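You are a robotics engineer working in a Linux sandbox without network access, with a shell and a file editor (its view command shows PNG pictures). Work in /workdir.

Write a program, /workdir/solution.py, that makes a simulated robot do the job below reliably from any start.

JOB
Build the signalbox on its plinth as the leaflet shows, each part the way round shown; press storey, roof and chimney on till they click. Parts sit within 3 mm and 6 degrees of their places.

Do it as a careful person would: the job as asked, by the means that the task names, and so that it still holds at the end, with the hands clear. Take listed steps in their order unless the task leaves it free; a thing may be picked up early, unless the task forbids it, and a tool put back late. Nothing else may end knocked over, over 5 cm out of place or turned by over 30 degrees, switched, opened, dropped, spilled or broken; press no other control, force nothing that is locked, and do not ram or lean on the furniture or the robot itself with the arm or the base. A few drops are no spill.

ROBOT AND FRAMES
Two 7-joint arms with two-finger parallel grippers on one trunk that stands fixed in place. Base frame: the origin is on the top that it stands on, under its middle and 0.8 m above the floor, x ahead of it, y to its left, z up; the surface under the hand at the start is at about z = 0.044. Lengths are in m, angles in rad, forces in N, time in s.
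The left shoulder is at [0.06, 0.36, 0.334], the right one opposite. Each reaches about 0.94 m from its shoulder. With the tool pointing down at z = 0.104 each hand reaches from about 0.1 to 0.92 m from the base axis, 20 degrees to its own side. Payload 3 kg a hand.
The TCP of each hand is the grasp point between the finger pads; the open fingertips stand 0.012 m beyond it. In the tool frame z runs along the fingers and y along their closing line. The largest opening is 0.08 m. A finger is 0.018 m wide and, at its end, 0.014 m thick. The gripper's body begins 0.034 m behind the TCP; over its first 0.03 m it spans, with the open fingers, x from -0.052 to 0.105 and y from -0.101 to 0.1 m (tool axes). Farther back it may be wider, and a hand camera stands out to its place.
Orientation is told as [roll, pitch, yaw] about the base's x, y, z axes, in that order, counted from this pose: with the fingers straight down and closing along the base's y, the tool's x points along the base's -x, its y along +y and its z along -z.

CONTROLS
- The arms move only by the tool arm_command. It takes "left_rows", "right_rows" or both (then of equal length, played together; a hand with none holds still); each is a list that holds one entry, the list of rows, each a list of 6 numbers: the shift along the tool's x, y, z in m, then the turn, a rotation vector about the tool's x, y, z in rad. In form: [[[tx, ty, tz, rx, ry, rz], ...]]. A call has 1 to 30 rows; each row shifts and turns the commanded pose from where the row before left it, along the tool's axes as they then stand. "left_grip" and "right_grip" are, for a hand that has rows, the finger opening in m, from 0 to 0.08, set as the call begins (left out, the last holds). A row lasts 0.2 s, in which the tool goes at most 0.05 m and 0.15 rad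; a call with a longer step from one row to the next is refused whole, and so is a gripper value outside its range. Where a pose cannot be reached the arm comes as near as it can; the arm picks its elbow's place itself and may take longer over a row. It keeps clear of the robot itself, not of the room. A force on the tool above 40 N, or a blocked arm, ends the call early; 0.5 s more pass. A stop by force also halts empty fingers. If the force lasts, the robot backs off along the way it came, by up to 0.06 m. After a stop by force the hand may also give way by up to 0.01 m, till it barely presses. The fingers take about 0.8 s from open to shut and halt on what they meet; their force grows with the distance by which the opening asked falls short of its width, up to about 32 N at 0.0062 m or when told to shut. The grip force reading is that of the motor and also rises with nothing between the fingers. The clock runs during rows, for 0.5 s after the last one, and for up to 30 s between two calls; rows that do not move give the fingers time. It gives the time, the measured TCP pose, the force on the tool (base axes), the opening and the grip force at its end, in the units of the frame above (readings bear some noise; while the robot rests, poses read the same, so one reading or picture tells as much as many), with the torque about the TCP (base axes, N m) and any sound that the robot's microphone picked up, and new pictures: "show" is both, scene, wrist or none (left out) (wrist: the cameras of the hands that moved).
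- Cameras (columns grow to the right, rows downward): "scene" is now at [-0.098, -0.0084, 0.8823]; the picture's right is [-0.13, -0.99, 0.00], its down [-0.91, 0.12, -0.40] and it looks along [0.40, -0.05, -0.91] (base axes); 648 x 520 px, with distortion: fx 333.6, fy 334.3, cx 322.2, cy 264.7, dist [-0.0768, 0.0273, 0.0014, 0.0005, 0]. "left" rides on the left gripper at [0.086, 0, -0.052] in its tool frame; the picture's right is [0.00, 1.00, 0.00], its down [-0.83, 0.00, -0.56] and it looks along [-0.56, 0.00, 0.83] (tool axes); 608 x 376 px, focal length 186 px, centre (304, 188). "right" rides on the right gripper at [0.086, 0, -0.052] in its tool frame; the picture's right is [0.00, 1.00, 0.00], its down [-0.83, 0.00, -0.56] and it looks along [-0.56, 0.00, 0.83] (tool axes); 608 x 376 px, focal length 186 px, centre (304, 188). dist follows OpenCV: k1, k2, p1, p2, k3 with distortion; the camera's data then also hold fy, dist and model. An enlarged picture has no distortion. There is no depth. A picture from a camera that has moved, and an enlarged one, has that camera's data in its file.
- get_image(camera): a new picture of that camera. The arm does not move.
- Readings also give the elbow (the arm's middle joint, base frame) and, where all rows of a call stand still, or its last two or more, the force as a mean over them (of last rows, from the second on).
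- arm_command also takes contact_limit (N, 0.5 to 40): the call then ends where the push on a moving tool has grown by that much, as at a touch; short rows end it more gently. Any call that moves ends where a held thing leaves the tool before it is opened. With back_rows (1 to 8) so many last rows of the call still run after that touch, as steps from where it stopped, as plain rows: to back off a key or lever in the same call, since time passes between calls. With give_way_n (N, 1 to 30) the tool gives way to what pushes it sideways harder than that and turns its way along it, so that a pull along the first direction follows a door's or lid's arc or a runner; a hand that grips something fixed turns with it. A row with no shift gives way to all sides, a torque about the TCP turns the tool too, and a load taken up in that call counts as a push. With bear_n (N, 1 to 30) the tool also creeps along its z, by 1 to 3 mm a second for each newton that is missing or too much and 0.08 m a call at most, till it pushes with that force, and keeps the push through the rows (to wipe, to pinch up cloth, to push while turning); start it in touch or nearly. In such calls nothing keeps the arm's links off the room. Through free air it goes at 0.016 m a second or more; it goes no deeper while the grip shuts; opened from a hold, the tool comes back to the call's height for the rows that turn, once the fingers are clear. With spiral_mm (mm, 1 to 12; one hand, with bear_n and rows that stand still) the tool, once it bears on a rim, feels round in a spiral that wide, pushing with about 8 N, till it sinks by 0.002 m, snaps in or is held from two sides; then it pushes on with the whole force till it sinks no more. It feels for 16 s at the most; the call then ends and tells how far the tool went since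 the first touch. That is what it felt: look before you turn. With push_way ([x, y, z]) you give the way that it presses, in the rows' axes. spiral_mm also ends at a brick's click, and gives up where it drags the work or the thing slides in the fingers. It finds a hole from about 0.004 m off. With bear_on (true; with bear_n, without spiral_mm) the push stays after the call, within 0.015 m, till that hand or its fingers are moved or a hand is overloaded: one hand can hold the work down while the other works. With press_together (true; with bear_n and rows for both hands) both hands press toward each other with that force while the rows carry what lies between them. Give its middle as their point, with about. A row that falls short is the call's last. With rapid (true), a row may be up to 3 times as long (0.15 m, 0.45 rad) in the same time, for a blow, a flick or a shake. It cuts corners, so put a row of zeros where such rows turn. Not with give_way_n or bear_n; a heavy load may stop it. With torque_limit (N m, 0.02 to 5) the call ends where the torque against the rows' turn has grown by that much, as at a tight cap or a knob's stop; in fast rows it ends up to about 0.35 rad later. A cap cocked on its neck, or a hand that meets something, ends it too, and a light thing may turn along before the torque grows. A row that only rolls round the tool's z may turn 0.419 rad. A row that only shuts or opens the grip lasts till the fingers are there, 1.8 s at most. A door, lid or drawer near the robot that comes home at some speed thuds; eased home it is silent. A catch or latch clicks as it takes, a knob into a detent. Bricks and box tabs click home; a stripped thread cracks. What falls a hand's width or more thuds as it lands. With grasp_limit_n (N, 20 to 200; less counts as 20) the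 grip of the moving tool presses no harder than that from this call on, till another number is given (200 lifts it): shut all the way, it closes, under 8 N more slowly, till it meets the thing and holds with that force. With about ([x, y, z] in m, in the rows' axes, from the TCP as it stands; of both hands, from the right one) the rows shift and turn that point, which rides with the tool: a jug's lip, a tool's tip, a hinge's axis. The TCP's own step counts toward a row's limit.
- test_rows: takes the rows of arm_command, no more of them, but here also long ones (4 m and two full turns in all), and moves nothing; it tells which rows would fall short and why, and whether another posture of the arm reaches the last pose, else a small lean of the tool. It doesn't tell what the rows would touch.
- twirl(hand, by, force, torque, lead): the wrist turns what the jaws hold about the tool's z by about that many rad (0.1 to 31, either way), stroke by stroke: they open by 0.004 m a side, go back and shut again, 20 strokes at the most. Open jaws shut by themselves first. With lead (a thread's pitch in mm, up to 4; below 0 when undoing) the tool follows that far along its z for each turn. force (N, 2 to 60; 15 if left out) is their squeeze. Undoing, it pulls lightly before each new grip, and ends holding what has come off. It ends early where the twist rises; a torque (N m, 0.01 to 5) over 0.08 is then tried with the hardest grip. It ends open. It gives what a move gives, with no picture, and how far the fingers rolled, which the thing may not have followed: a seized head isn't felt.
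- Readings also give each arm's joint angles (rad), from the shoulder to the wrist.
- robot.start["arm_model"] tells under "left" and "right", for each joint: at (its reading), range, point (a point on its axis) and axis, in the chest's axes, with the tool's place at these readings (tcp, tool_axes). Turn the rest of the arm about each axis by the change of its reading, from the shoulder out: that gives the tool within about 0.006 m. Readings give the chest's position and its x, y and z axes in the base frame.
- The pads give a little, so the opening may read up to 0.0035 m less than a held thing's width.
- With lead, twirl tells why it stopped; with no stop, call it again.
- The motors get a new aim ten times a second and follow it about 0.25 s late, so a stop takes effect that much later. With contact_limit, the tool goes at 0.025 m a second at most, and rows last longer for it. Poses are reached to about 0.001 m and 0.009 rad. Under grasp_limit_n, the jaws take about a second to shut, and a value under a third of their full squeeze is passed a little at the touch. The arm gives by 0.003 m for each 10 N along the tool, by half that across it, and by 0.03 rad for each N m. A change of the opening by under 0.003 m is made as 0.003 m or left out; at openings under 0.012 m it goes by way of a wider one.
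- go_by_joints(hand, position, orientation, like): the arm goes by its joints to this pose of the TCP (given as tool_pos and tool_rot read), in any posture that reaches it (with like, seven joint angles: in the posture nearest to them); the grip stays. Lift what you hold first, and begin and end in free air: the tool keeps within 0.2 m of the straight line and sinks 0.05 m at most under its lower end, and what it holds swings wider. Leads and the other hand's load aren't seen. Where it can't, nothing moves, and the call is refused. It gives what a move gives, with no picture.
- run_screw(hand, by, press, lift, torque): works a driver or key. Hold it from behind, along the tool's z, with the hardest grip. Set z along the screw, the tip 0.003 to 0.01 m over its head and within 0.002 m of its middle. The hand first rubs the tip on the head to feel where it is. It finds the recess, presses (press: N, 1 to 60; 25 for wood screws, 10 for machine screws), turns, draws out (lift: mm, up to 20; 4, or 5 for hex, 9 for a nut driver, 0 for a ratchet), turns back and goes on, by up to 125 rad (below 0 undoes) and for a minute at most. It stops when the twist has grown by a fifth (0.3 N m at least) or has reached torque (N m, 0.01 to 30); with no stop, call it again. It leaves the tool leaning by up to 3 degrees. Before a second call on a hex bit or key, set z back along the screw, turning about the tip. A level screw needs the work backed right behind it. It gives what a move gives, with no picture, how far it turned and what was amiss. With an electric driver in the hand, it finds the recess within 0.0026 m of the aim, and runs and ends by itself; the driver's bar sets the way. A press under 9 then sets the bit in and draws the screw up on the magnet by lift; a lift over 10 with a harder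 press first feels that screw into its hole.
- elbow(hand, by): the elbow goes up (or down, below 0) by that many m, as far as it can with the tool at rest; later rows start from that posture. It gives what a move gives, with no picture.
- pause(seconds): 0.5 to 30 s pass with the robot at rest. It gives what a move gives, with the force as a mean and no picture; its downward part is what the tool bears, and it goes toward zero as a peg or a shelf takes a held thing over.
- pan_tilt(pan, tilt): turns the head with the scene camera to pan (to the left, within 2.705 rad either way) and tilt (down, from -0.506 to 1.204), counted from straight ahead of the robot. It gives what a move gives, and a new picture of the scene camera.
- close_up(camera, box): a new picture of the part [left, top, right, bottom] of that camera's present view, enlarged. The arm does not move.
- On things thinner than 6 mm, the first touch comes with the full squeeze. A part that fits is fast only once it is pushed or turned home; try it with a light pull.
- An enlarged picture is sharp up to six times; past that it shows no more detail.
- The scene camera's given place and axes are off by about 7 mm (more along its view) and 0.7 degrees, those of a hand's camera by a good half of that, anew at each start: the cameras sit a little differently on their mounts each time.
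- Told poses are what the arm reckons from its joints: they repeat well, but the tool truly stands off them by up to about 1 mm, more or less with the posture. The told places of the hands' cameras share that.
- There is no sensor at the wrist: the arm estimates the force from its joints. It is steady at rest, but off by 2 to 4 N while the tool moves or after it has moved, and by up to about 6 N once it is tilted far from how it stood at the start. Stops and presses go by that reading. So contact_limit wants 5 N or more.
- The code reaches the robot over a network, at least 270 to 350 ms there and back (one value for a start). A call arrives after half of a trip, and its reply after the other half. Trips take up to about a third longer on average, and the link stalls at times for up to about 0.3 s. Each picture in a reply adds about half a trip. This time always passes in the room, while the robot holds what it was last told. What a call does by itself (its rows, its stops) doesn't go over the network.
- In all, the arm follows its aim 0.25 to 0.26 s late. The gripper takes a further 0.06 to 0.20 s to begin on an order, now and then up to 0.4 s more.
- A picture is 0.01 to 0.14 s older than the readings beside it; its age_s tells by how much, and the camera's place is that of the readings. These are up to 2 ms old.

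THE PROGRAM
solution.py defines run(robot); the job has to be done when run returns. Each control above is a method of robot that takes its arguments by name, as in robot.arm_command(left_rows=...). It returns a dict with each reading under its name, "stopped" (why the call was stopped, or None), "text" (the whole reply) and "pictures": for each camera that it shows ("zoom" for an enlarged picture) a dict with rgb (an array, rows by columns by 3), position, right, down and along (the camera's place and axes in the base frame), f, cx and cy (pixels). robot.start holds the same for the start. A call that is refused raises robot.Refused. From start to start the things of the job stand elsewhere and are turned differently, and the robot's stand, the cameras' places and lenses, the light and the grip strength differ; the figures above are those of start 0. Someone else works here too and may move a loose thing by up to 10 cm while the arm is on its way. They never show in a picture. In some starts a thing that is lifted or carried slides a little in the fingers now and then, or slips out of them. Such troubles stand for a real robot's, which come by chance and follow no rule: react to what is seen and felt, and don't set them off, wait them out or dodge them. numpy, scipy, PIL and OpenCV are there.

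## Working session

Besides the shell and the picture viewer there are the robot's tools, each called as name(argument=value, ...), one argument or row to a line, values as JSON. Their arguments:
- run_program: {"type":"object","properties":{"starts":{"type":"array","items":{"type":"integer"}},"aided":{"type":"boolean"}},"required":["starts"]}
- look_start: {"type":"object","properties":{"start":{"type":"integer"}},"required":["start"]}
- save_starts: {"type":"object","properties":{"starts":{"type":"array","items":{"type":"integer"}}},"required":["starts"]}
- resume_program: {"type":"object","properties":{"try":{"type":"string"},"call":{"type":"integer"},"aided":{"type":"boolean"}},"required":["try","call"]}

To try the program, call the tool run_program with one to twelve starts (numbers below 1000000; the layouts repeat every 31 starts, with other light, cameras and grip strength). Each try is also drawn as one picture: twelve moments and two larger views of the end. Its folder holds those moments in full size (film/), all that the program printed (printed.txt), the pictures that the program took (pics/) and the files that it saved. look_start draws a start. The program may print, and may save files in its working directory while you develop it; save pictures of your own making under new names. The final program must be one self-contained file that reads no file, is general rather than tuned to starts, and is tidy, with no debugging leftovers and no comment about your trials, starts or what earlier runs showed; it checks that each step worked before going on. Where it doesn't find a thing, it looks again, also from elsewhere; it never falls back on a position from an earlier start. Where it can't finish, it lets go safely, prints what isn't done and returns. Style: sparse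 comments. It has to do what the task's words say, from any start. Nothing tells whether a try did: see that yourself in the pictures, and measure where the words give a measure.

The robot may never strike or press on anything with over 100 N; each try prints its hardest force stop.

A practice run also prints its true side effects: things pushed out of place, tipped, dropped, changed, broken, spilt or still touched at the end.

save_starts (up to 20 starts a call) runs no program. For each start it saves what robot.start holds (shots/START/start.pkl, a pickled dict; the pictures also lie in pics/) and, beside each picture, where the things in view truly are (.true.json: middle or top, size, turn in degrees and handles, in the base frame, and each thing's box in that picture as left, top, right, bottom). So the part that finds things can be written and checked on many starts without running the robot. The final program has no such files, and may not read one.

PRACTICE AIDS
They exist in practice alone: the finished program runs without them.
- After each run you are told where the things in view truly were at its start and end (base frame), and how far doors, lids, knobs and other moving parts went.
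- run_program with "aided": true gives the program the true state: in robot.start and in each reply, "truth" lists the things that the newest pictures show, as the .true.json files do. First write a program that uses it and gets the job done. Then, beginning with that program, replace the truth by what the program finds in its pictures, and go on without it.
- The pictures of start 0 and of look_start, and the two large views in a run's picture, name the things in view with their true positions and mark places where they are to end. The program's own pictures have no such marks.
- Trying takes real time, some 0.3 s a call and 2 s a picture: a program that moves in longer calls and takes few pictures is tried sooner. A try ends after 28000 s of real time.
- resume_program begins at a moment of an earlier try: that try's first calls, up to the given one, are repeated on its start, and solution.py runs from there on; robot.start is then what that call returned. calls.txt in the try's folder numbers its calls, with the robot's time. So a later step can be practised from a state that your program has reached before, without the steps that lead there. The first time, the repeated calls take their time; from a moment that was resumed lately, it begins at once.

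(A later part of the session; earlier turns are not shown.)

```bash
cd /workdir && ls && wc -l src/*.py
```

```text
body.py
build_dev.sh
cal.pkl
cal19.py
calib_dev.py
dbg.py
dev.py
devhead.py
devtail.py
ed.py
fix19.pkl
lg.py
lib0.py
m19.py
m_plinth.py
mont.py
o0.txt
o1.txt
o2.txt
off.py
pics
rawq.py
runs
shots
solution.py
src
src_v1
start0
summ.py
t.py
t2.py
t3.py
t4.py
t5.py
t6.py
tp.pkl
v
  201 src/a_geom.py
  197 src/b_arm.py
  339 src/c_vision.py
  262 src/d_motion.py
  166 src/e_parts.py
  293 src/f_bench.py
   90 src/g_grasp.py
  349 src/h_build.py
 1897 total
```

```bash
cd /workdir && cat src/a_geom.py src/b_arm.py
```

```text
import collections
import contextlib
import copy
import itertools

import cv2
import numpy as np
from scipy.spatial import ConvexHull
from scipy.spatial.transform import Rotation

MM = 1e-3
DEG = np.pi / 180
UP = np.array([0.0, 0.0, 1.0])
DOWN = np.diag([-1.0, 1.0, -1.0, 1.0])


# ---------------------------------------------------------------- poses

def unit(v):
    return v / np.maximum(np.linalg.norm(v, axis=-1, keepdims=True), 1e-12)


def pose(p=(0, 0, 0), turn=(0, 0, 0)):
    T = np.eye(4)
    T[:3, :3] = Rotation.from_rotvec(turn).as_matrix()
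    T[:3, 3] = p
    return T


def shift(x=0.0, y=0.0, z=0.0):
    T = np.eye(4)
    T[:3, 3] = x, y, z
    return T


def standing_at(points):
    poses = np.tile(np.eye(4), (len(points), 1, 1))
    poses[:, :3, 3] = points
    return poses


def raised(T, height):
    return shift(z=height) @ T


def rot_x(a):
    return pose(turn=(a, 0, 0))


def rot_y(a):
    return pose(turn=(0, a, 0))


def rot_z(a):
    return pose(turn=(0, 0, a))


def inv(T):
    return np.linalg.inv(T)


def apply(T, p):
    return np.asarray(p) @ T[:3, :3].T + T[:3, 3]


def turn_of(T):
    return Rotation.from_matrix(T[..., :3, :3]).as_rotvec()


def gap(A, B):
    return np.linalg.norm(A[:3, 3] - B[:3, 3]), np.linalg.norm(turn_of(inv(A) @ B))


def nudge(T, step):
    """Shift T by step[:3] and turn it about its own origin by step[3:], in outer axes."""
    out = pose(turn=step[3:]) @ T
    out[:3, 3] = T[:3, 3] + step[:3]
    return out


def offset(A, B):
    """The step that nudges A onto B."""
    return np.r_[B[:3, 3] - A[:3, 3], turn_of(B @ inv(A))]


def blend(A, B, s):
    return nudge(A, s * offset(A, B))


def heading(T):
    return np.arctan2(T[1, 0], T[0, 0])


# ---------------------------------------------------------------- shapes

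GREEN, BRICK, BLACK, SLATE, CREAM, WOOD, BUSY, PLAIN, STEEL = range(9)


def block(xs, ys, zs, colour):
    return np.array(list(itertools.product(xs, ys, zs)), float), colour


def rod(x, y, radii, zs, colour, sides=16):
    a = (np.arange(sides) + 0.5) * 2 * np.pi / sides
    rings = [np.c_[x + r * np.cos(a), y + r * np.sin(a), np.full(sides, z)]
             for r, z in zip(np.broadcast_to(radii, 2), zs)]
    return np.vstack(rings), colour


def rim(xs, ys, zs, width, colour):
    (x0, x1), (y0, y1) = xs, ys
    return [block(xs, (y0, y0 + width), zs, colour), block(xs, (y1 - width, y1), zs, colour),
            block((x0, x0 + width), (y0 + width, y1 - width), zs, colour),
            block((x1 - width, x1), (y0 + width, y1 - width), zs, colour)]


def mirrored(pieces, sx=(1, -1), sy=(1, -1)):
    return [(v * (a, b, 1), colour) for a in sx for b in sy for v, colour in pieces]


def sphere(n):
    z, a = 1 - (2 * np.arange(n) + 1) / n, np.arange(n) * np.pi * (3 - np.sqrt(5))
    return np.c_[np.sqrt(1 - z * z) * np.cos(a), np.sqrt(1 - z * z) * np.sin(a), z]


OUTLOOKS = sphere(240)


class Shape:
    """A union of coloured convex pieces (given in mm), with sample points on its edges and faces."""

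    def __init__(self, pieces, spacing=3.0):
        random = np.random.default_rng(0)
        planes, edges, triangles = [], [], []
        for corners, _ in pieces:
            hull = ConvexHull(corners)
            faces = hull.equations
            triangles.append(np.concatenate([corners[hull.simplices] * MM, faces[:, None, :3]], 1))
            faces = faces[[i for i, f in enumerate(faces) if not (np.abs(faces[:i] - f).max(1) < 1e-6).any()]]
            planes.append(faces * (1, 1, 1, MM))
            on = np.abs(corners @ faces[:, :3].T + faces[:, 3]) < 1e-6
            for i, j in zip(*np.nonzero(np.triu(on.astype(int) @ on.T == 2, 1))):
                run = corners[j] - corners[i]
                n = int(np.linalg.norm(run) / spacing + random.random())
                edges += [np.r_[(corners[i] + run * (k + 0.5) / n) * MM, unit(run), faces[on[i] & on[j], :3].ravel()]
                          for k in range(n)]
        self.planes = np.vstack(planes)
        self.first = np.cumsum([0] + [len(p) for p in planes[:-1]])
        self.colours = np.array([colour for _, colour in pieces])
        self.corners = np.vstack([v for v, _ in pieces]) * MM
        self.corners = self.corners[ConvexHull(self.corners).vertices]
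        self.centre = (self.corners.min(0) + self.corners.max(0)) / 2
        self.radius = np.linalg.norm(self.corners - self.centre, axis=1).max()
        edges = random.permutation(np.array(edges))
        self.points, self.runs, self.normal_a, self.normal_b = np.split(edges[self._are_real(edges)], 4, axis=1)
        self.smooth = (self.normal_a * self.normal_b).sum(1) > 0.85
        self._scatter_spots(np.vstack(triangles), random)
        eyes = self.centre + max(0.25, 2 * self.radius) * OUTLOOKS
        self.edge_shows = np.array([self.edges_seen(eye, 400) for eye in eyes])
        self.spot_shows = np.array([self.unhidden(eye, self.spots) for eye in eyes])

    def _scatter_spots(self, triangles, random):
        a, b, c, normals = triangles.transpose(1, 0, 2)
        area = np.linalg.norm(np.cross(b - a, c - a), axis=1)
        k = random.choice(len(area), 4000, p=area / area.sum())
        spots = np.einsum('nk,nkj->nj', random.dirichlet((1, 1, 1), len(k)), triangles[k, :3])
        colour = self.colours[self.piece_at(spots - 0.01 * MM * normals[k])]
        bare = (self.piece_at(spots + 0.05 * MM * normals[k]) < 0) & (colour < PLAIN)
        order = np.argsort(random.random(bare.sum()) * np.sqrt(np.bincount(colour[bare])[colour[bare]]))[:200]
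        self.spots, self.spot_colours = spots[bare][order], colour[bare][order]

    def piece_at(self, p):
        inside = np.maximum.reduceat(p @ self.planes[:, :3].T + self.planes[:, 3], self.first, axis=1) < 0
        return np.where(inside.any(1), len(self.first) - 1 - inside[:, ::-1].argmax(1), -1)

    def _are_real(self, edges):
        """Drop edges that are buried, or are seams in a flat face of one colour."""
        u = edges[:, 6:9]
        v = np.cross(edges[:, 3:6], u)
        ring = np.array([self.piece_at(edges[:, :3] + 0.1 * MM * (np.cos(a) * u + np.sin(a) * v))
                         for a in (np.arange(24) + 0.5) * np.pi / 12])
        filled = (ring >= 0).sum(0)
        colour = self.colours[ring]
        mixed = np.where(ring >= 0, colour, 99).min(0) != np.where(ring >= 0, colour, -1).max(0)
        smooth = (edges[:, 6:9] * edges[:, 9:]).sum(1) > 0.85
        return (filled > 0) & (filled < 24) & ((filled != 12) | mixed | smooth)

    def unhidden(self, eye, points):
        start = (eye @ self.planes[:, :3].T + self.planes[:, 3]).astype(np.float32)
        rate = ((points - eye) @ self.planes[:, :3].T).astype(np.float32)
        rate[rate == 0] = 1e-12
        t = -start / rate
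        enter = np.maximum.reduceat(np.where(rate < 0, t, -np.inf), self.first, axis=1)
        leave = np.minimum.reduceat(np.where(rate > 0, t, np.inf), self.first, axis=1)
        hit = np.where(enter < leave - 1e-5, enter, np.inf).min(1)
        return (1 - hit) * np.linalg.norm(points - eye, axis=1) < 0.3 * MM

    def edges_seen(self, eye, count=None):
        part = slice(count)
        facing_a, facing_b = (((eye - self.points[part]) * n[part]).sum(1) > 0 for n in (self.normal_a, self.normal_b))
        return self.unhidden(eye, self.points[part]) & np.where(self.smooth[part], facing_a != facing_b, facing_a | facing_b)


# ---------------------------------------------------------------- collision boxes

def solid(xs, ys, zs, T=np.eye(4)):
    """An oriented box (given in mm) as one row: centre, axes, half sizes."""
    span = np.array([xs, ys, zs]) * MM
    return np.r_[apply(T, span.mean(1)), T[:3, :3].ravel(), np.abs(span[:, 1] - span[:, 0]) / 2]


def split(boxes):
    return boxes[..., :3], boxes[..., 3:12].reshape(*boxes.shape[:-1], 3, 3), boxes[..., 12:]


def carried(T, boxes):
    c, R, h = split(np.asarray(boxes))
    turn = T[..., None, :3, :3]
    c = (turn @ c[..., None])[..., 0] + T[..., None, :3, 3]
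    return np.concatenate([c, (turn @ R).reshape(*c.shape[:-1], 9), np.broadcast_to(h, c.shape)], -1)


def point_distance(points, boxes):
    c, R, h = split(boxes)
    local = points @ R.transpose(1, 0, 2).reshape(3, -1) - np.einsum('bi,bij->bj', c, R).ravel()
    out = np.abs(local.reshape(*points.shape[:-1], len(boxes), 3)) - h
    return np.sqrt((np.maximum(out, 0) ** 2).sum(-1)) + np.minimum(out.max(-1), 0)


def separation(moving, fixed, enough=0.03):
    """Least separating-axis gap between each set of moving boxes and the fixed boxes."""
    least = np.full(len(moving), enough)
    if not len(fixed):
        return least
    reach = np.linalg.norm(moving[..., 12:], axis=-1)[..., None]
    n, i, j = np.nonzero(point_distance(moving[..., :3], fixed) < reach + enough)
    (ca, Ra, ha), (cb, Rb, hb) = split(moving[n, i]), split(fixed[j])
    R = Ra.transpose(0, 2, 1) @ Rb
    t = ((cb - ca)[:, None] @ Ra)[:, 0]
    A = np.abs(R)
    gaps = [np.abs(t) - ha - (A @ hb[..., None])[..., 0],
            np.abs((t[:, None] @ R)[:, 0]) - hb - (ha[:, None] @ A)[:, 0]]
    p, q = [1, 2, 0], [2, 0, 1]
    for k, u, v in zip(range(3), p, q):
        length = np.sqrt(np.maximum(1 - R[:, k] ** 2, 0))
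        apart = (np.abs(t[:, [v]] * R[:, u] - t[:, [u]] * R[:, v]) - ha[:, [u]] * A[:, v] - ha[:, [v]] * A[:, u]
                 - hb[:, p] * A[:, k][:, q] - hb[:, q] * A[:, k][:, p])
        gaps.append(np.where(length > 0.02, apart / np.maximum(length, 0.02), -1))
    np.minimum.at(least, n, np.hstack(gaps).max(1))
    return least


NOTHING = np.zeros((0, 15))
PALM = np.array([
    solid((-20, 20), (-102, 102), (-108, -34)),
    solid((-53, -20), (-18, 18), (-80, -40)),
    solid((-14, 14), (-15, 15), (-14, 14), shift(0.092, 0, -0.064) @ rot_y(-34 * DEG)),
    solid((-32, 32), (-6, 6), (-6, 6), shift(0.056, 0, -0.084) @ rot_y(-20 * DEG)),
    solid((-45, 45), (-45, 45), (-160, -96)),
    solid((-12, 12), (-104, 104), (-128, -108)),
    solid((-75, -20), (-75, 75), (-150, -108)),
])


def finger_boxes(width):
    w = width / MM / 2
    return np.array([box for s in (1, -1) for box in (
        solid((-9, 9), (s * w, s * (w + 14.5)), (-8, 12)),
        solid((-10, 10), (s * (w + 6), s * (w + 21)), (-18, -8)),
        solid((-10.5, 10.5), (s * (w + 6), s * (w + 27)), (-34, -18)))])


def hand_boxes(width):
    return np.vstack([PALM, finger_boxes(width)])


ROBOT_BOXES = np.array(
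    [solid((-70, 50), (-50, 50), (0, 130)), solid((-25, 25), (-25, 25), (100, 950), rot_y(-9 * DEG))]
    + [box for y in (360, -360) for box in (solid((-100, 135), (y - 95, y + 95), (0, 35)),
                                            solid((-70, 130), (y - 72, y + 72), (0, 150)),
                                            solid((-5, 125), (y - 65, y + 65), (0, 280)))])


# ---------------------------------------------------------------- arm kinematics

def turn_between(axis, u, v):
    return np.arctan2(np.cross(u, v) @ axis, (u * v).sum(-1) - (u @ axis) * (v @ axis))


def two_turns(outer, inner, u, v, side):
    """Angles about two axes at right angles that take u to v, and whether there are any."""
    along_outer, along_inner = v @ outer, u @ inner
    rest = (v * v).sum(-1) - along_outer ** 2 - along_inner ** 2
    between = (np.multiply.outer(along_outer, outer) + np.multiply.outer(along_inner, inner)
               + np.multiply.outer(side * np.sqrt(np.abs(rest)), np.cross(outer, inner)))
    return turn_between(outer, between, v), turn_between(inner, u, between), rest > 0


class Kinematics:
    def __init__(self, model, chest):
        self.zero = np.array(model['at'])
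        self.low, self.high = np.array(model['range']).T
        self.axes = unit(np.array(model['axis']))
        self.points = np.array(model['point']) + chest
        self.tool = np.eye(4)
        self.tool[:3, :3] = Rotation.from_matrix(np.array(model['tool_axes']).T).as_matrix()
        self.tool[:3, 3] = np.array(model['tcp']) + chest
        self.cross = np.array([np.cross(np.eye(3), a) for a in self.axes])
        self._place_balls()

    def _place_balls(self):
        shoulder, _, upper, elbow, wrist = self.points[:5]
        a = self.axes
        fore = a[4] * np.sign(a[4] @ (wrist - elbow))
        balls = [(0, shoulder + s * 0.06 * a[1], 0.072) for s in (1, -1)]
        balls += [(1, shoulder + s * (upper - shoulder), 0.062) for s in (0.35, 0.6, 0.85)]
        balls += [(2, elbow + s * 0.055 * a[3], 0.068) for s in (1, -1)]
        balls += [(4, wrist - back * fore - out * a[5], r) for back, out, r in (
            (0.34, 0, 0.062), (0.28, 0, 0.062), (0.21, 0, 0.06), (0.14, 0.04, 0.05),
            (0.07, 0.07, 0.045), (0, 0.07, 0.058), (0, 0, 0.055))]
        balls += [(5, apply(self.tool, (0, 0, z)), 0.05) for z in (-0.19, -0.25)]
        balls += [(5, (wrist + apply(self.tool, (0, 0, -0.21))) / 2, 0.055)]
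        self.arm_balls = len(balls)
        balls += [(6, apply(self.tool, p), r) for p, r in (
            ((0, 0, -0.135), 0.06), ((0, 0, -0.07), 0.055), ((0, 0.07, -0.075), 0.048),
            ((0, -0.07, -0.075), 0.048), ((0.09, 0, -0.065), 0.028),
            ((0, 0.04, -0.008), 0.03), ((0, -0.04, -0.008), 0.03))]
        self.ball_link, self.ball_at, self.ball_size = (np.array(x) for x in zip(*balls))

    def spin(self, joint, angles):
        t, K = np.asarray(angles)[:, None, None], self.cross[joint]
        return np.eye(3) + np.sin(t) * K + (1 - np.cos(t)) * (K @ K)

    def frames(self, q):
        t = (np.atleast_2d(q) - self.zero)[..., None, None]
        G = np.zeros((len(t), 7, 4, 4))
        G[..., :3, :3] = np.eye(3) + np.sin(t) * self.cross + (1 - np.cos(t)) * (self.cross @ self.cross)
        G[..., :3, 3] = self.points - (G[..., :3, :3] @ self.points[..., None])[..., 0]
        G[..., 3, 3] = 1
        for i in range(1, 7):
            G[:, i] = G[:, i - 1] @ G[:, i]
        return G

    def forward(self, q):
        return self.frames(q)[:, 6] @ self.tool

    def balls(self, q):
        G = self.frames(q)[:, self.ball_link]
        return (G[..., :3, :3] @ self.ball_at[..., None])[..., 0] + G[..., :3, 3]

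    def follow(self, goals, q, steps=6):
        """Postures that the arm comes to when it moves from q to nearby tool poses, and whether it gets there."""
        q = np.array(q, float)
        for k in range(steps + 1):
            G = self.frames(q)
            T = G[:, 6] @ self.tool
            error = np.c_[goals[:, :3, 3] - T[:, :3, 3],
                          0.3 * turn_of(goals[:, :3, :3] @ T[:, :3, :3].transpose(0, 2, 1))]
            if k == steps:
                return q, np.linalg.norm(error, axis=1) < 0.001
            axes = (G[..., :3, :3] @ self.axes[..., None])[..., 0]
            points = (G[..., :3, :3] @ self.points[..., None])[..., 0] + G[..., :3, 3]
            Jt = np.concatenate([np.cross(axes, T[:, None, :3, 3] - points), 0.3 * axes], 2)
            step = (Jt @ np.linalg.solve(Jt.transpose(0, 2, 1) @ Jt + 1e-4 * np.eye(6), error[..., None]))[..., 0]
            q += step / np.maximum(1, np.abs(step).max(1, keepdims=True) / 0.25)
            q = np.clip(q, self.low + 0.03, self.high - 0.03)

    def postures(self, goals, rolls=40):
        """All postures for a batch of tool poses, over a sweep of the last joint: which pose, and joint angles."""
        a, p = self.axes, self.points
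        shoulder, elbow, wrist = p[0], p[3], p[4]
        which = np.repeat(np.arange(len(goals)), rolls)
        t7 = np.tile(np.linspace(self.low[6] + 0.1, self.high[6] - 0.1, rolls), len(goals)) - self.zero[6]
        G = (goals @ inv(self.tool))[which]
        R6 = G[:, :3, :3] @ self.spin(6, -t7)
        to_shoulder = shoulder - (R6 @ (wrist - p[6]) + G[:, :3, :3] @ p[6] + G[:, :3, 3])
        fore, upper = wrist - elbow, shoulder - elbow
        bend = (fore @ fore + upper @ upper - (to_shoulder ** 2).sum(1)) / (2 * np.sqrt((fore @ fore) * (upper @ upper)))
        now = turn_between(a[3], fore, upper)
        t4 = now - np.sign(now) * np.arccos(np.clip(bend, -1, 1))
        R4 = self.spin(3, t4)
        found = []
        for side in (1, -1):
            t5, t6, fits = two_turns(a[4], a[5], (to_shoulder[:, None] @ R6)[:, 0], upper @ R4 - fore, side)
            R3 = R6 @ (R4 @ self.spin(4, t5) @ self.spin(5, t6)).transpose(0, 2, 1)
            for flip in (1, -1):
                t1, t2, _ = two_turns(a[0], a[1], a[2], R3 @ a[2], flip)
                rest = (self.spin(0, t1) @ self.spin(1, t2)).transpose(0, 2, 1) @ R3
                q = self.zero + np.c_[t1, t2, turn_between(a[2], a[1], rest @ a[1]), t4, t5, t6, t7]
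                middle = (self.low + self.high) / 2
                q = (q - middle + np.pi) % (2 * np.pi) + middle - np.pi
                good = fits & (np.abs(bend) < 1) & (self.slack(q) > 0.05) & (np.abs(q[:, 2]) < 2.0)
                found.append(np.c_[which, q][good])
        found = np.vstack(found)
        return found[:, 0].astype(int), found[:, 1:]

    def slack(self, q):
        return np.minimum(q - self.low, self.high - q).min(-1)
```

```bash
cd /workdir && cat src/d_motion.py
```

```text
# ---------------------------------------------------------------- motion

PARKED = np.array([0, -1.05, 0, 2.05, 0, 2.1, 0])
ESCAPES = standing_at([np.multiply(length, unit(np.array(way))) for length in (0.03, 0.06, 0.1, 0.16, 0.24)
                       for way in ((0, 0, 1), (-1, 0, 1), (-1, 0, 0.3), (-0.5, 1, 1), (-0.5, -1, 1), (1, 0, 1.5))])


class Trouble(Exception):
    pass


class NoWay(Trouble):
    pass


class Arm:
    def __init__(self, rig, name):
        self.rig, self.name = rig, name
        start = rig.robot.start
        self.kin = Kinematics(start['arm_model'][name], np.array(start['chest position']))
        self.read(start)
        self.aim = self.tool.copy()
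        self.opening = self.width
        self.holds, self.hold, self.held_width = None, None, 0.0
        self.mount_error, self.white = np.eye(4), np.ones(3, np.float32)
        self.other = None

    def read(self, reply):
        if self.name + '_tool_pos' in reply:
            turn = Rotation.from_euler('xyz', reply[self.name + '_tool_rot']).as_rotvec()
            self.tool = pose(reply[self.name + '_tool_pos'], turn) @ DOWN
            self.q = np.array(reply[self.name + '_joint angles'])
            self.width = reply[self.name + '_width']
            self.force = np.array(reply[self.name + '_contact_force'])

    def check_hold(self):
        part = self.holds
        if part is None:
            return
        part.pose = self.tool @ self.hold
        if self.width < 0.0006:
            self.holds, self.aim = None, self.tool.copy()
            part.forget()
            raise Trouble('the %s slipped out of the fingers' % part.name)
        if abs(self.width - self.held_width) > 0.003:
            self.held_width, self.aim = self.width, self.tool.copy()
            raise Trouble('the %s shifted in the fingers' % part.name)

    def link_margins(self, q, scene, alone=False):
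        """Room that the links have beyond a safety distance: to the scene, to the other arm and to each other."""
        kin, rival = self.kin, self.other.kin
        balls, size = kin.balls(q), kin.ball_size
        links = slice(4, kin.arm_balls)
        free = point_distance(balls[:, links], scene).min(2) - size[links] - 0.008
        shy = size + np.where(np.arange(len(size)) < kin.arm_balls, 0.03, 0.012)
        theirs = np.linalg.norm(balls[:, 2:, None] - rival.balls(PARKED if alone else self.other.q), axis=3) - shy
        own = np.linalg.norm(balls[:, 11:, None] - balls[:, None, :4], axis=3) - size[:4]
        return np.c_[free.min(1), (theirs.min(2) - shy[2:]).min(1), (own.min(2) - size[11:]).min(1) - 0.018]

    def surroundings(self, scene):
        return np.vstack([scene, ROBOT_BOXES, carried(self.other.tool, self.other.load())])

    def load(self):
        return NOTHING if self.holds is None else carried(self.hold, self.holds.body)

    def outline(self):
        return np.vstack([hand_boxes(self.width), self.load()])

    def bulk(self):
        """Boxes for the hand and the links as they stand."""
        balls, size = self.kin.balls(self.q)[0, :self.kin.arm_balls], self.kin.ball_size[:self.kin.arm_balls]
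        links = np.c_[balls, np.tile(np.eye(3).ravel(), (len(balls), 1)), np.outer(size, [0.8] * 3)]
        return np.vstack([carried(self.tool, hand_boxes(self.width)), links])

    def margins(self, q, scene):
        q, scene = np.atleast_2d(q), self.surroundings(scene)
        return np.c_[separation(carried(self.kin.forward(q), self.outline()), scene), self.link_margins(q, scene)]

    def ease(self, q, scene, alone):
        """How good each posture is, up to 1; below 0 it won't do."""
        value = np.minimum(self.link_margins(q, self.surroundings(scene), alone).min(1) / 0.03, (self.kin.slack(q) - 0.08) / 0.25)
        return np.minimum(value, 1) / (1 + 0.15 * q[:, 2] ** 2 + 0.04 * q[:, 4] ** 4)

    def nearness(self, q):
        return 1 / (1 + 0.2 * np.abs(q - self.q) @ (1, 1, 1, 1, 1, 1, 0.4))

    def reach(self, goals, scene, alone=False):
        """The best posture for each tool pose, and its ease."""
        best, ease = np.zeros((len(goals), 7)), np.full(len(goals), -1.0)
        which, q = self.kin.postures(np.asarray(goals)) if len(goals) else ([], [])
        if len(q):
            value = self.ease(q, scene, alone)
            order = np.argsort(value * self.nearness(q) ** (not alone))
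            best[which[order]], ease[which[order]] = q[order], value[order]
        return best, ease

    def reach_around(self, goal, ends, scene):
        """Postures at the ends, from which straight moves pass through the goal; None if there are none."""
        q = self.kin.postures(goal[None], 90)[1]
        if not len(q):
            return None
        value, found = self.ease(q, scene, True), []
        for end in ends:
            there, arrives = self.kin.follow(np.repeat(end[None], len(q), axis=0), q, 8)
            value = np.minimum(value, np.where(arrives, self.ease(there, scene, True) + 0.05, -1))
            found.append(there)
        best = np.argmax(np.minimum(value, 0.6) * self.nearness(q))
        return [there[best] for there in found] if value[best] > 0 else None

    def mileage(self, path):
        steps = np.vstack([np.linspace(a, b, 6) for a, b in zip(path, path[1:])])
        return np.linalg.norm(np.diff(self.kin.forward(steps)[:, :3, 3], axis=0), axis=1).sum() + 0.015 * len(path)

    def route(self, goal, scene):
        """Joint waypoints to goal: straight if that is free, else by way of places near the ends, else by a random search."""
        ends = np.array([self.q, goal])
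        tight = self.margins(ends, scene) - 0.001

        def free(a, b):
            steps = np.linspace(a, b, 2 + int(np.abs(b - a).max() / 0.025))
            away = np.linalg.norm(steps[:, None] - ends, axis=2)[..., None]
            need = np.minimum((tight + np.where(tight > 0, 0.02, 0.1) * away).min(1), 0.015)
            return all((self.margins(steps[k::4], scene) > need[k::4]).all() for k in (3, 1, 0, 2) if k < len(steps))

        if free(self.q, goal):
            return [self.q, goal]
        trees = []
        for end in ends:
            vias = self.kin.follow(ESCAPES @ self.kin.forward(end), np.tile(end, (len(ESCAPES), 1)), 8)[0]
            trees.append([[end]] + [[end, via] for via in vias if free(end, via)])
        for mine, theirs in sorted(itertools.product(*trees), key=lambda pair: self.mileage(pair[0] + pair[1][::-1]))[:250]:
            if free(mine[-1], theirs[-1]):
                return mine + theirs[::-1]
        return min((self.shorten(self.explore(trees, free), free) for _ in range(3)), key=self.mileage)

    def shorten(self, path, free):
        for _ in range(3):
            path = [q for a, b in zip(path, path[1:]) for q in (a, (a + b) / 2)] + path[-1:]
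            kept = [0]
            while kept[-1] < len(path) - 1:
                i = kept[-1]
                kept.append(next(j for j in range(len(path) - 1, i, -1) if j == i + 1 or free(path[i], path[j])))
            path = [path[i] for i in kept][::-1]
        return path[::-1]

    def explore(self, trees, free):
        """Grow a random tree of paths from each end till the two meet."""
        def grow(tree, aim, strides):
            path = tree[np.linalg.norm(np.array([path[-1] for path in tree]) - aim, axis=1).argmin()]
            for _ in range(strides):
                left = np.linalg.norm(aim - path[-1])
                new = aim if left < 0.4 else path[-1] + (aim - path[-1]) * 0.4 / left
                if not free(path[-1], new):
                    break
                path = path + [new]
                tree.append(path)
                if left < 0.4:
                    break
            return path

        random, trees = self.rig.random, [list(tree) for tree in trees]
        ends = np.array([tree[0][0] for tree in trees])
        low = np.maximum(ends.min(0) - 0.8, self.kin.low + 0.1)
        high = np.minimum(ends.max(0) + 0.8, self.kin.high - 0.1)
        for k in range(800):
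            near = np.clip(random.normal(ends[0] + random.random() * (ends[1] - ends[0]), 0.35), low, high)
            mine = grow(trees[k % 2], near if k % 4 < 2 or k < 40 else random.uniform(low, high), 3)
            theirs = grow(trees[1 - k % 2], mine[-1], 20)
            if np.array_equal(mine[-1], theirs[-1]):
                return (mine + theirs[-2::-1])[::-1 if k % 2 else 1]
        raise NoWay('no free way for the %s arm' % self.name)

    def withdraw(self, scene):
        """Back a hand that stands close among things out into the open, by the straight way with most room."""
        ways = [unit(way) for way in (UP, -self.tool[:3, 2], UP - self.tool[:3, 2]) if np.linalg.norm(way) > 0.1]
        tracks = np.array([standing_at(np.outer(np.arange(17) * 0.005, way)) @ self.tool for way in ways])
        room = np.array([separation(carried(track, self.outline()), self.surroundings(scene), 0.008) for track in tracks])
        if room[0, 0] < 0.003:
            best = room.sum(1).argmax()
            self.move(tracks[best, room[best].argmax()], step=0.005, contact_limit=12)

    def travel(self, goal, scene):
        self.withdraw(scene)
        path = self.route(goal, scene)
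        for a, b in zip(path, path[1:]):
            self.swing(a, b)

    def swing(self, a, b):
        """Go along a straight line of the joints. Where the robot declines, go by halves, and a short stretch by rows."""
        tools = self.kin.forward(np.linspace(a, b, 11))
        track = tools[:, :3, 3]
        bulge = np.linalg.norm(track - np.linspace(track[0], track[-1], 11), axis=1).max()
        sag = min(track[0, 2], track[-1, 2]) - track[:, 2].min()
        if bulge < 0.12 and sag < 0.03:
            angles = Rotation.from_matrix((tools[-1] @ DOWN)[:3, :3]).as_euler('xyz')
            with contextlib.suppress(self.rig.robot.Refused):
                stopped = self.rig.call('go_by_joints', hand=self.name, position=track[-1].tolist(),
                                        orientation=angles.tolist(), like=b.tolist())['stopped']
                self.aim = self.tool.copy() if stopped else tools[-1]
                if stopped:
                    raise Trouble(stopped)
                return
        if np.abs(b - a).max() > 0.3:
            self.swing(a, (a + b) / 2)
            self.swing((a + b) / 2, b)
        elif self.move(*tools[2::2], step=0.03) or not self.is_at(tools[-1], 0.01):
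            raise NoWay('the %s arm did not get through' % self.name)

    def is_at(self, goal, tolerance):
        distance, angle = gap(goal, self.tool)
        return distance < tolerance and angle < 10 * tolerance

    def rows(self, goals, step):
        rows, at = [], self.aim
        for goal in goals:
            distance, angle = gap(at, goal)
            n = max(1, int(np.ceil(max(distance / step, angle / min(0.12, 8 * step)) - 1e-6)))
            track = [blend(at, goal, k / n) for k in range(n + 1)]
            rows += [np.r_[D[:3, 3], turn_of(D)].tolist() for D in (inv(a) @ b for a, b in zip(track, track[1:]))]
            at = goal
        return rows

    def move(self, *goals, step=0.02, grip=None, **options):
        """Move in straight lines through the tool poses; tells why it stopped, if it did."""
        rows = self.rows(goals, step)
        if grip is not None:
            self.opening = options[self.name + '_grip'] = float(np.clip(grip, 0, 0.08))
        for k in range(0, len(rows), 30):
            reply = self.rig.call('arm_command', **{self.name + '_rows': [rows[k:k + 30]]}, **options)
            if reply['stopped']:
                self.aim = self.tool.copy()
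                return reply['stopped']
        self.aim = goals[-1].copy() if self.is_at(goals[-1], 0.006) else self.tool.copy()
        return None

    def bear(self, force, way, rows=6, **options):
        """Push along the way with that force."""
        self.move(*[self.aim] * rows, bear_n=force, push_way=(unit(way) @ self.aim[:3, :3]).tolist(), **options)
        self.aim = self.tool.copy()

    def grip(self, opening, **options):
        return self.move(self.aim, grip=opening, **options)


class Rig:
    def __init__(self, robot):
        self.robot = robot
        self.random = np.random.default_rng(0)
        self.left, self.right = Arm(self, 'left'), Arm(self, 'right')
        self.left.other, self.right.other = self.right, self.left
        self.arms, self.clicks = [self.left, self.right], 0

    def call(self, control, **arguments):
        reply = getattr(self.robot, control)(**arguments)
        self.clicks += any(line.startswith('heard') and ('snap' in line or 'click' in line) for line in reply['text'].splitlines())
        for arm in self.arms:
            arm.read(reply)
        for arm in self.arms:
            arm.check_hold()
        return reply
```

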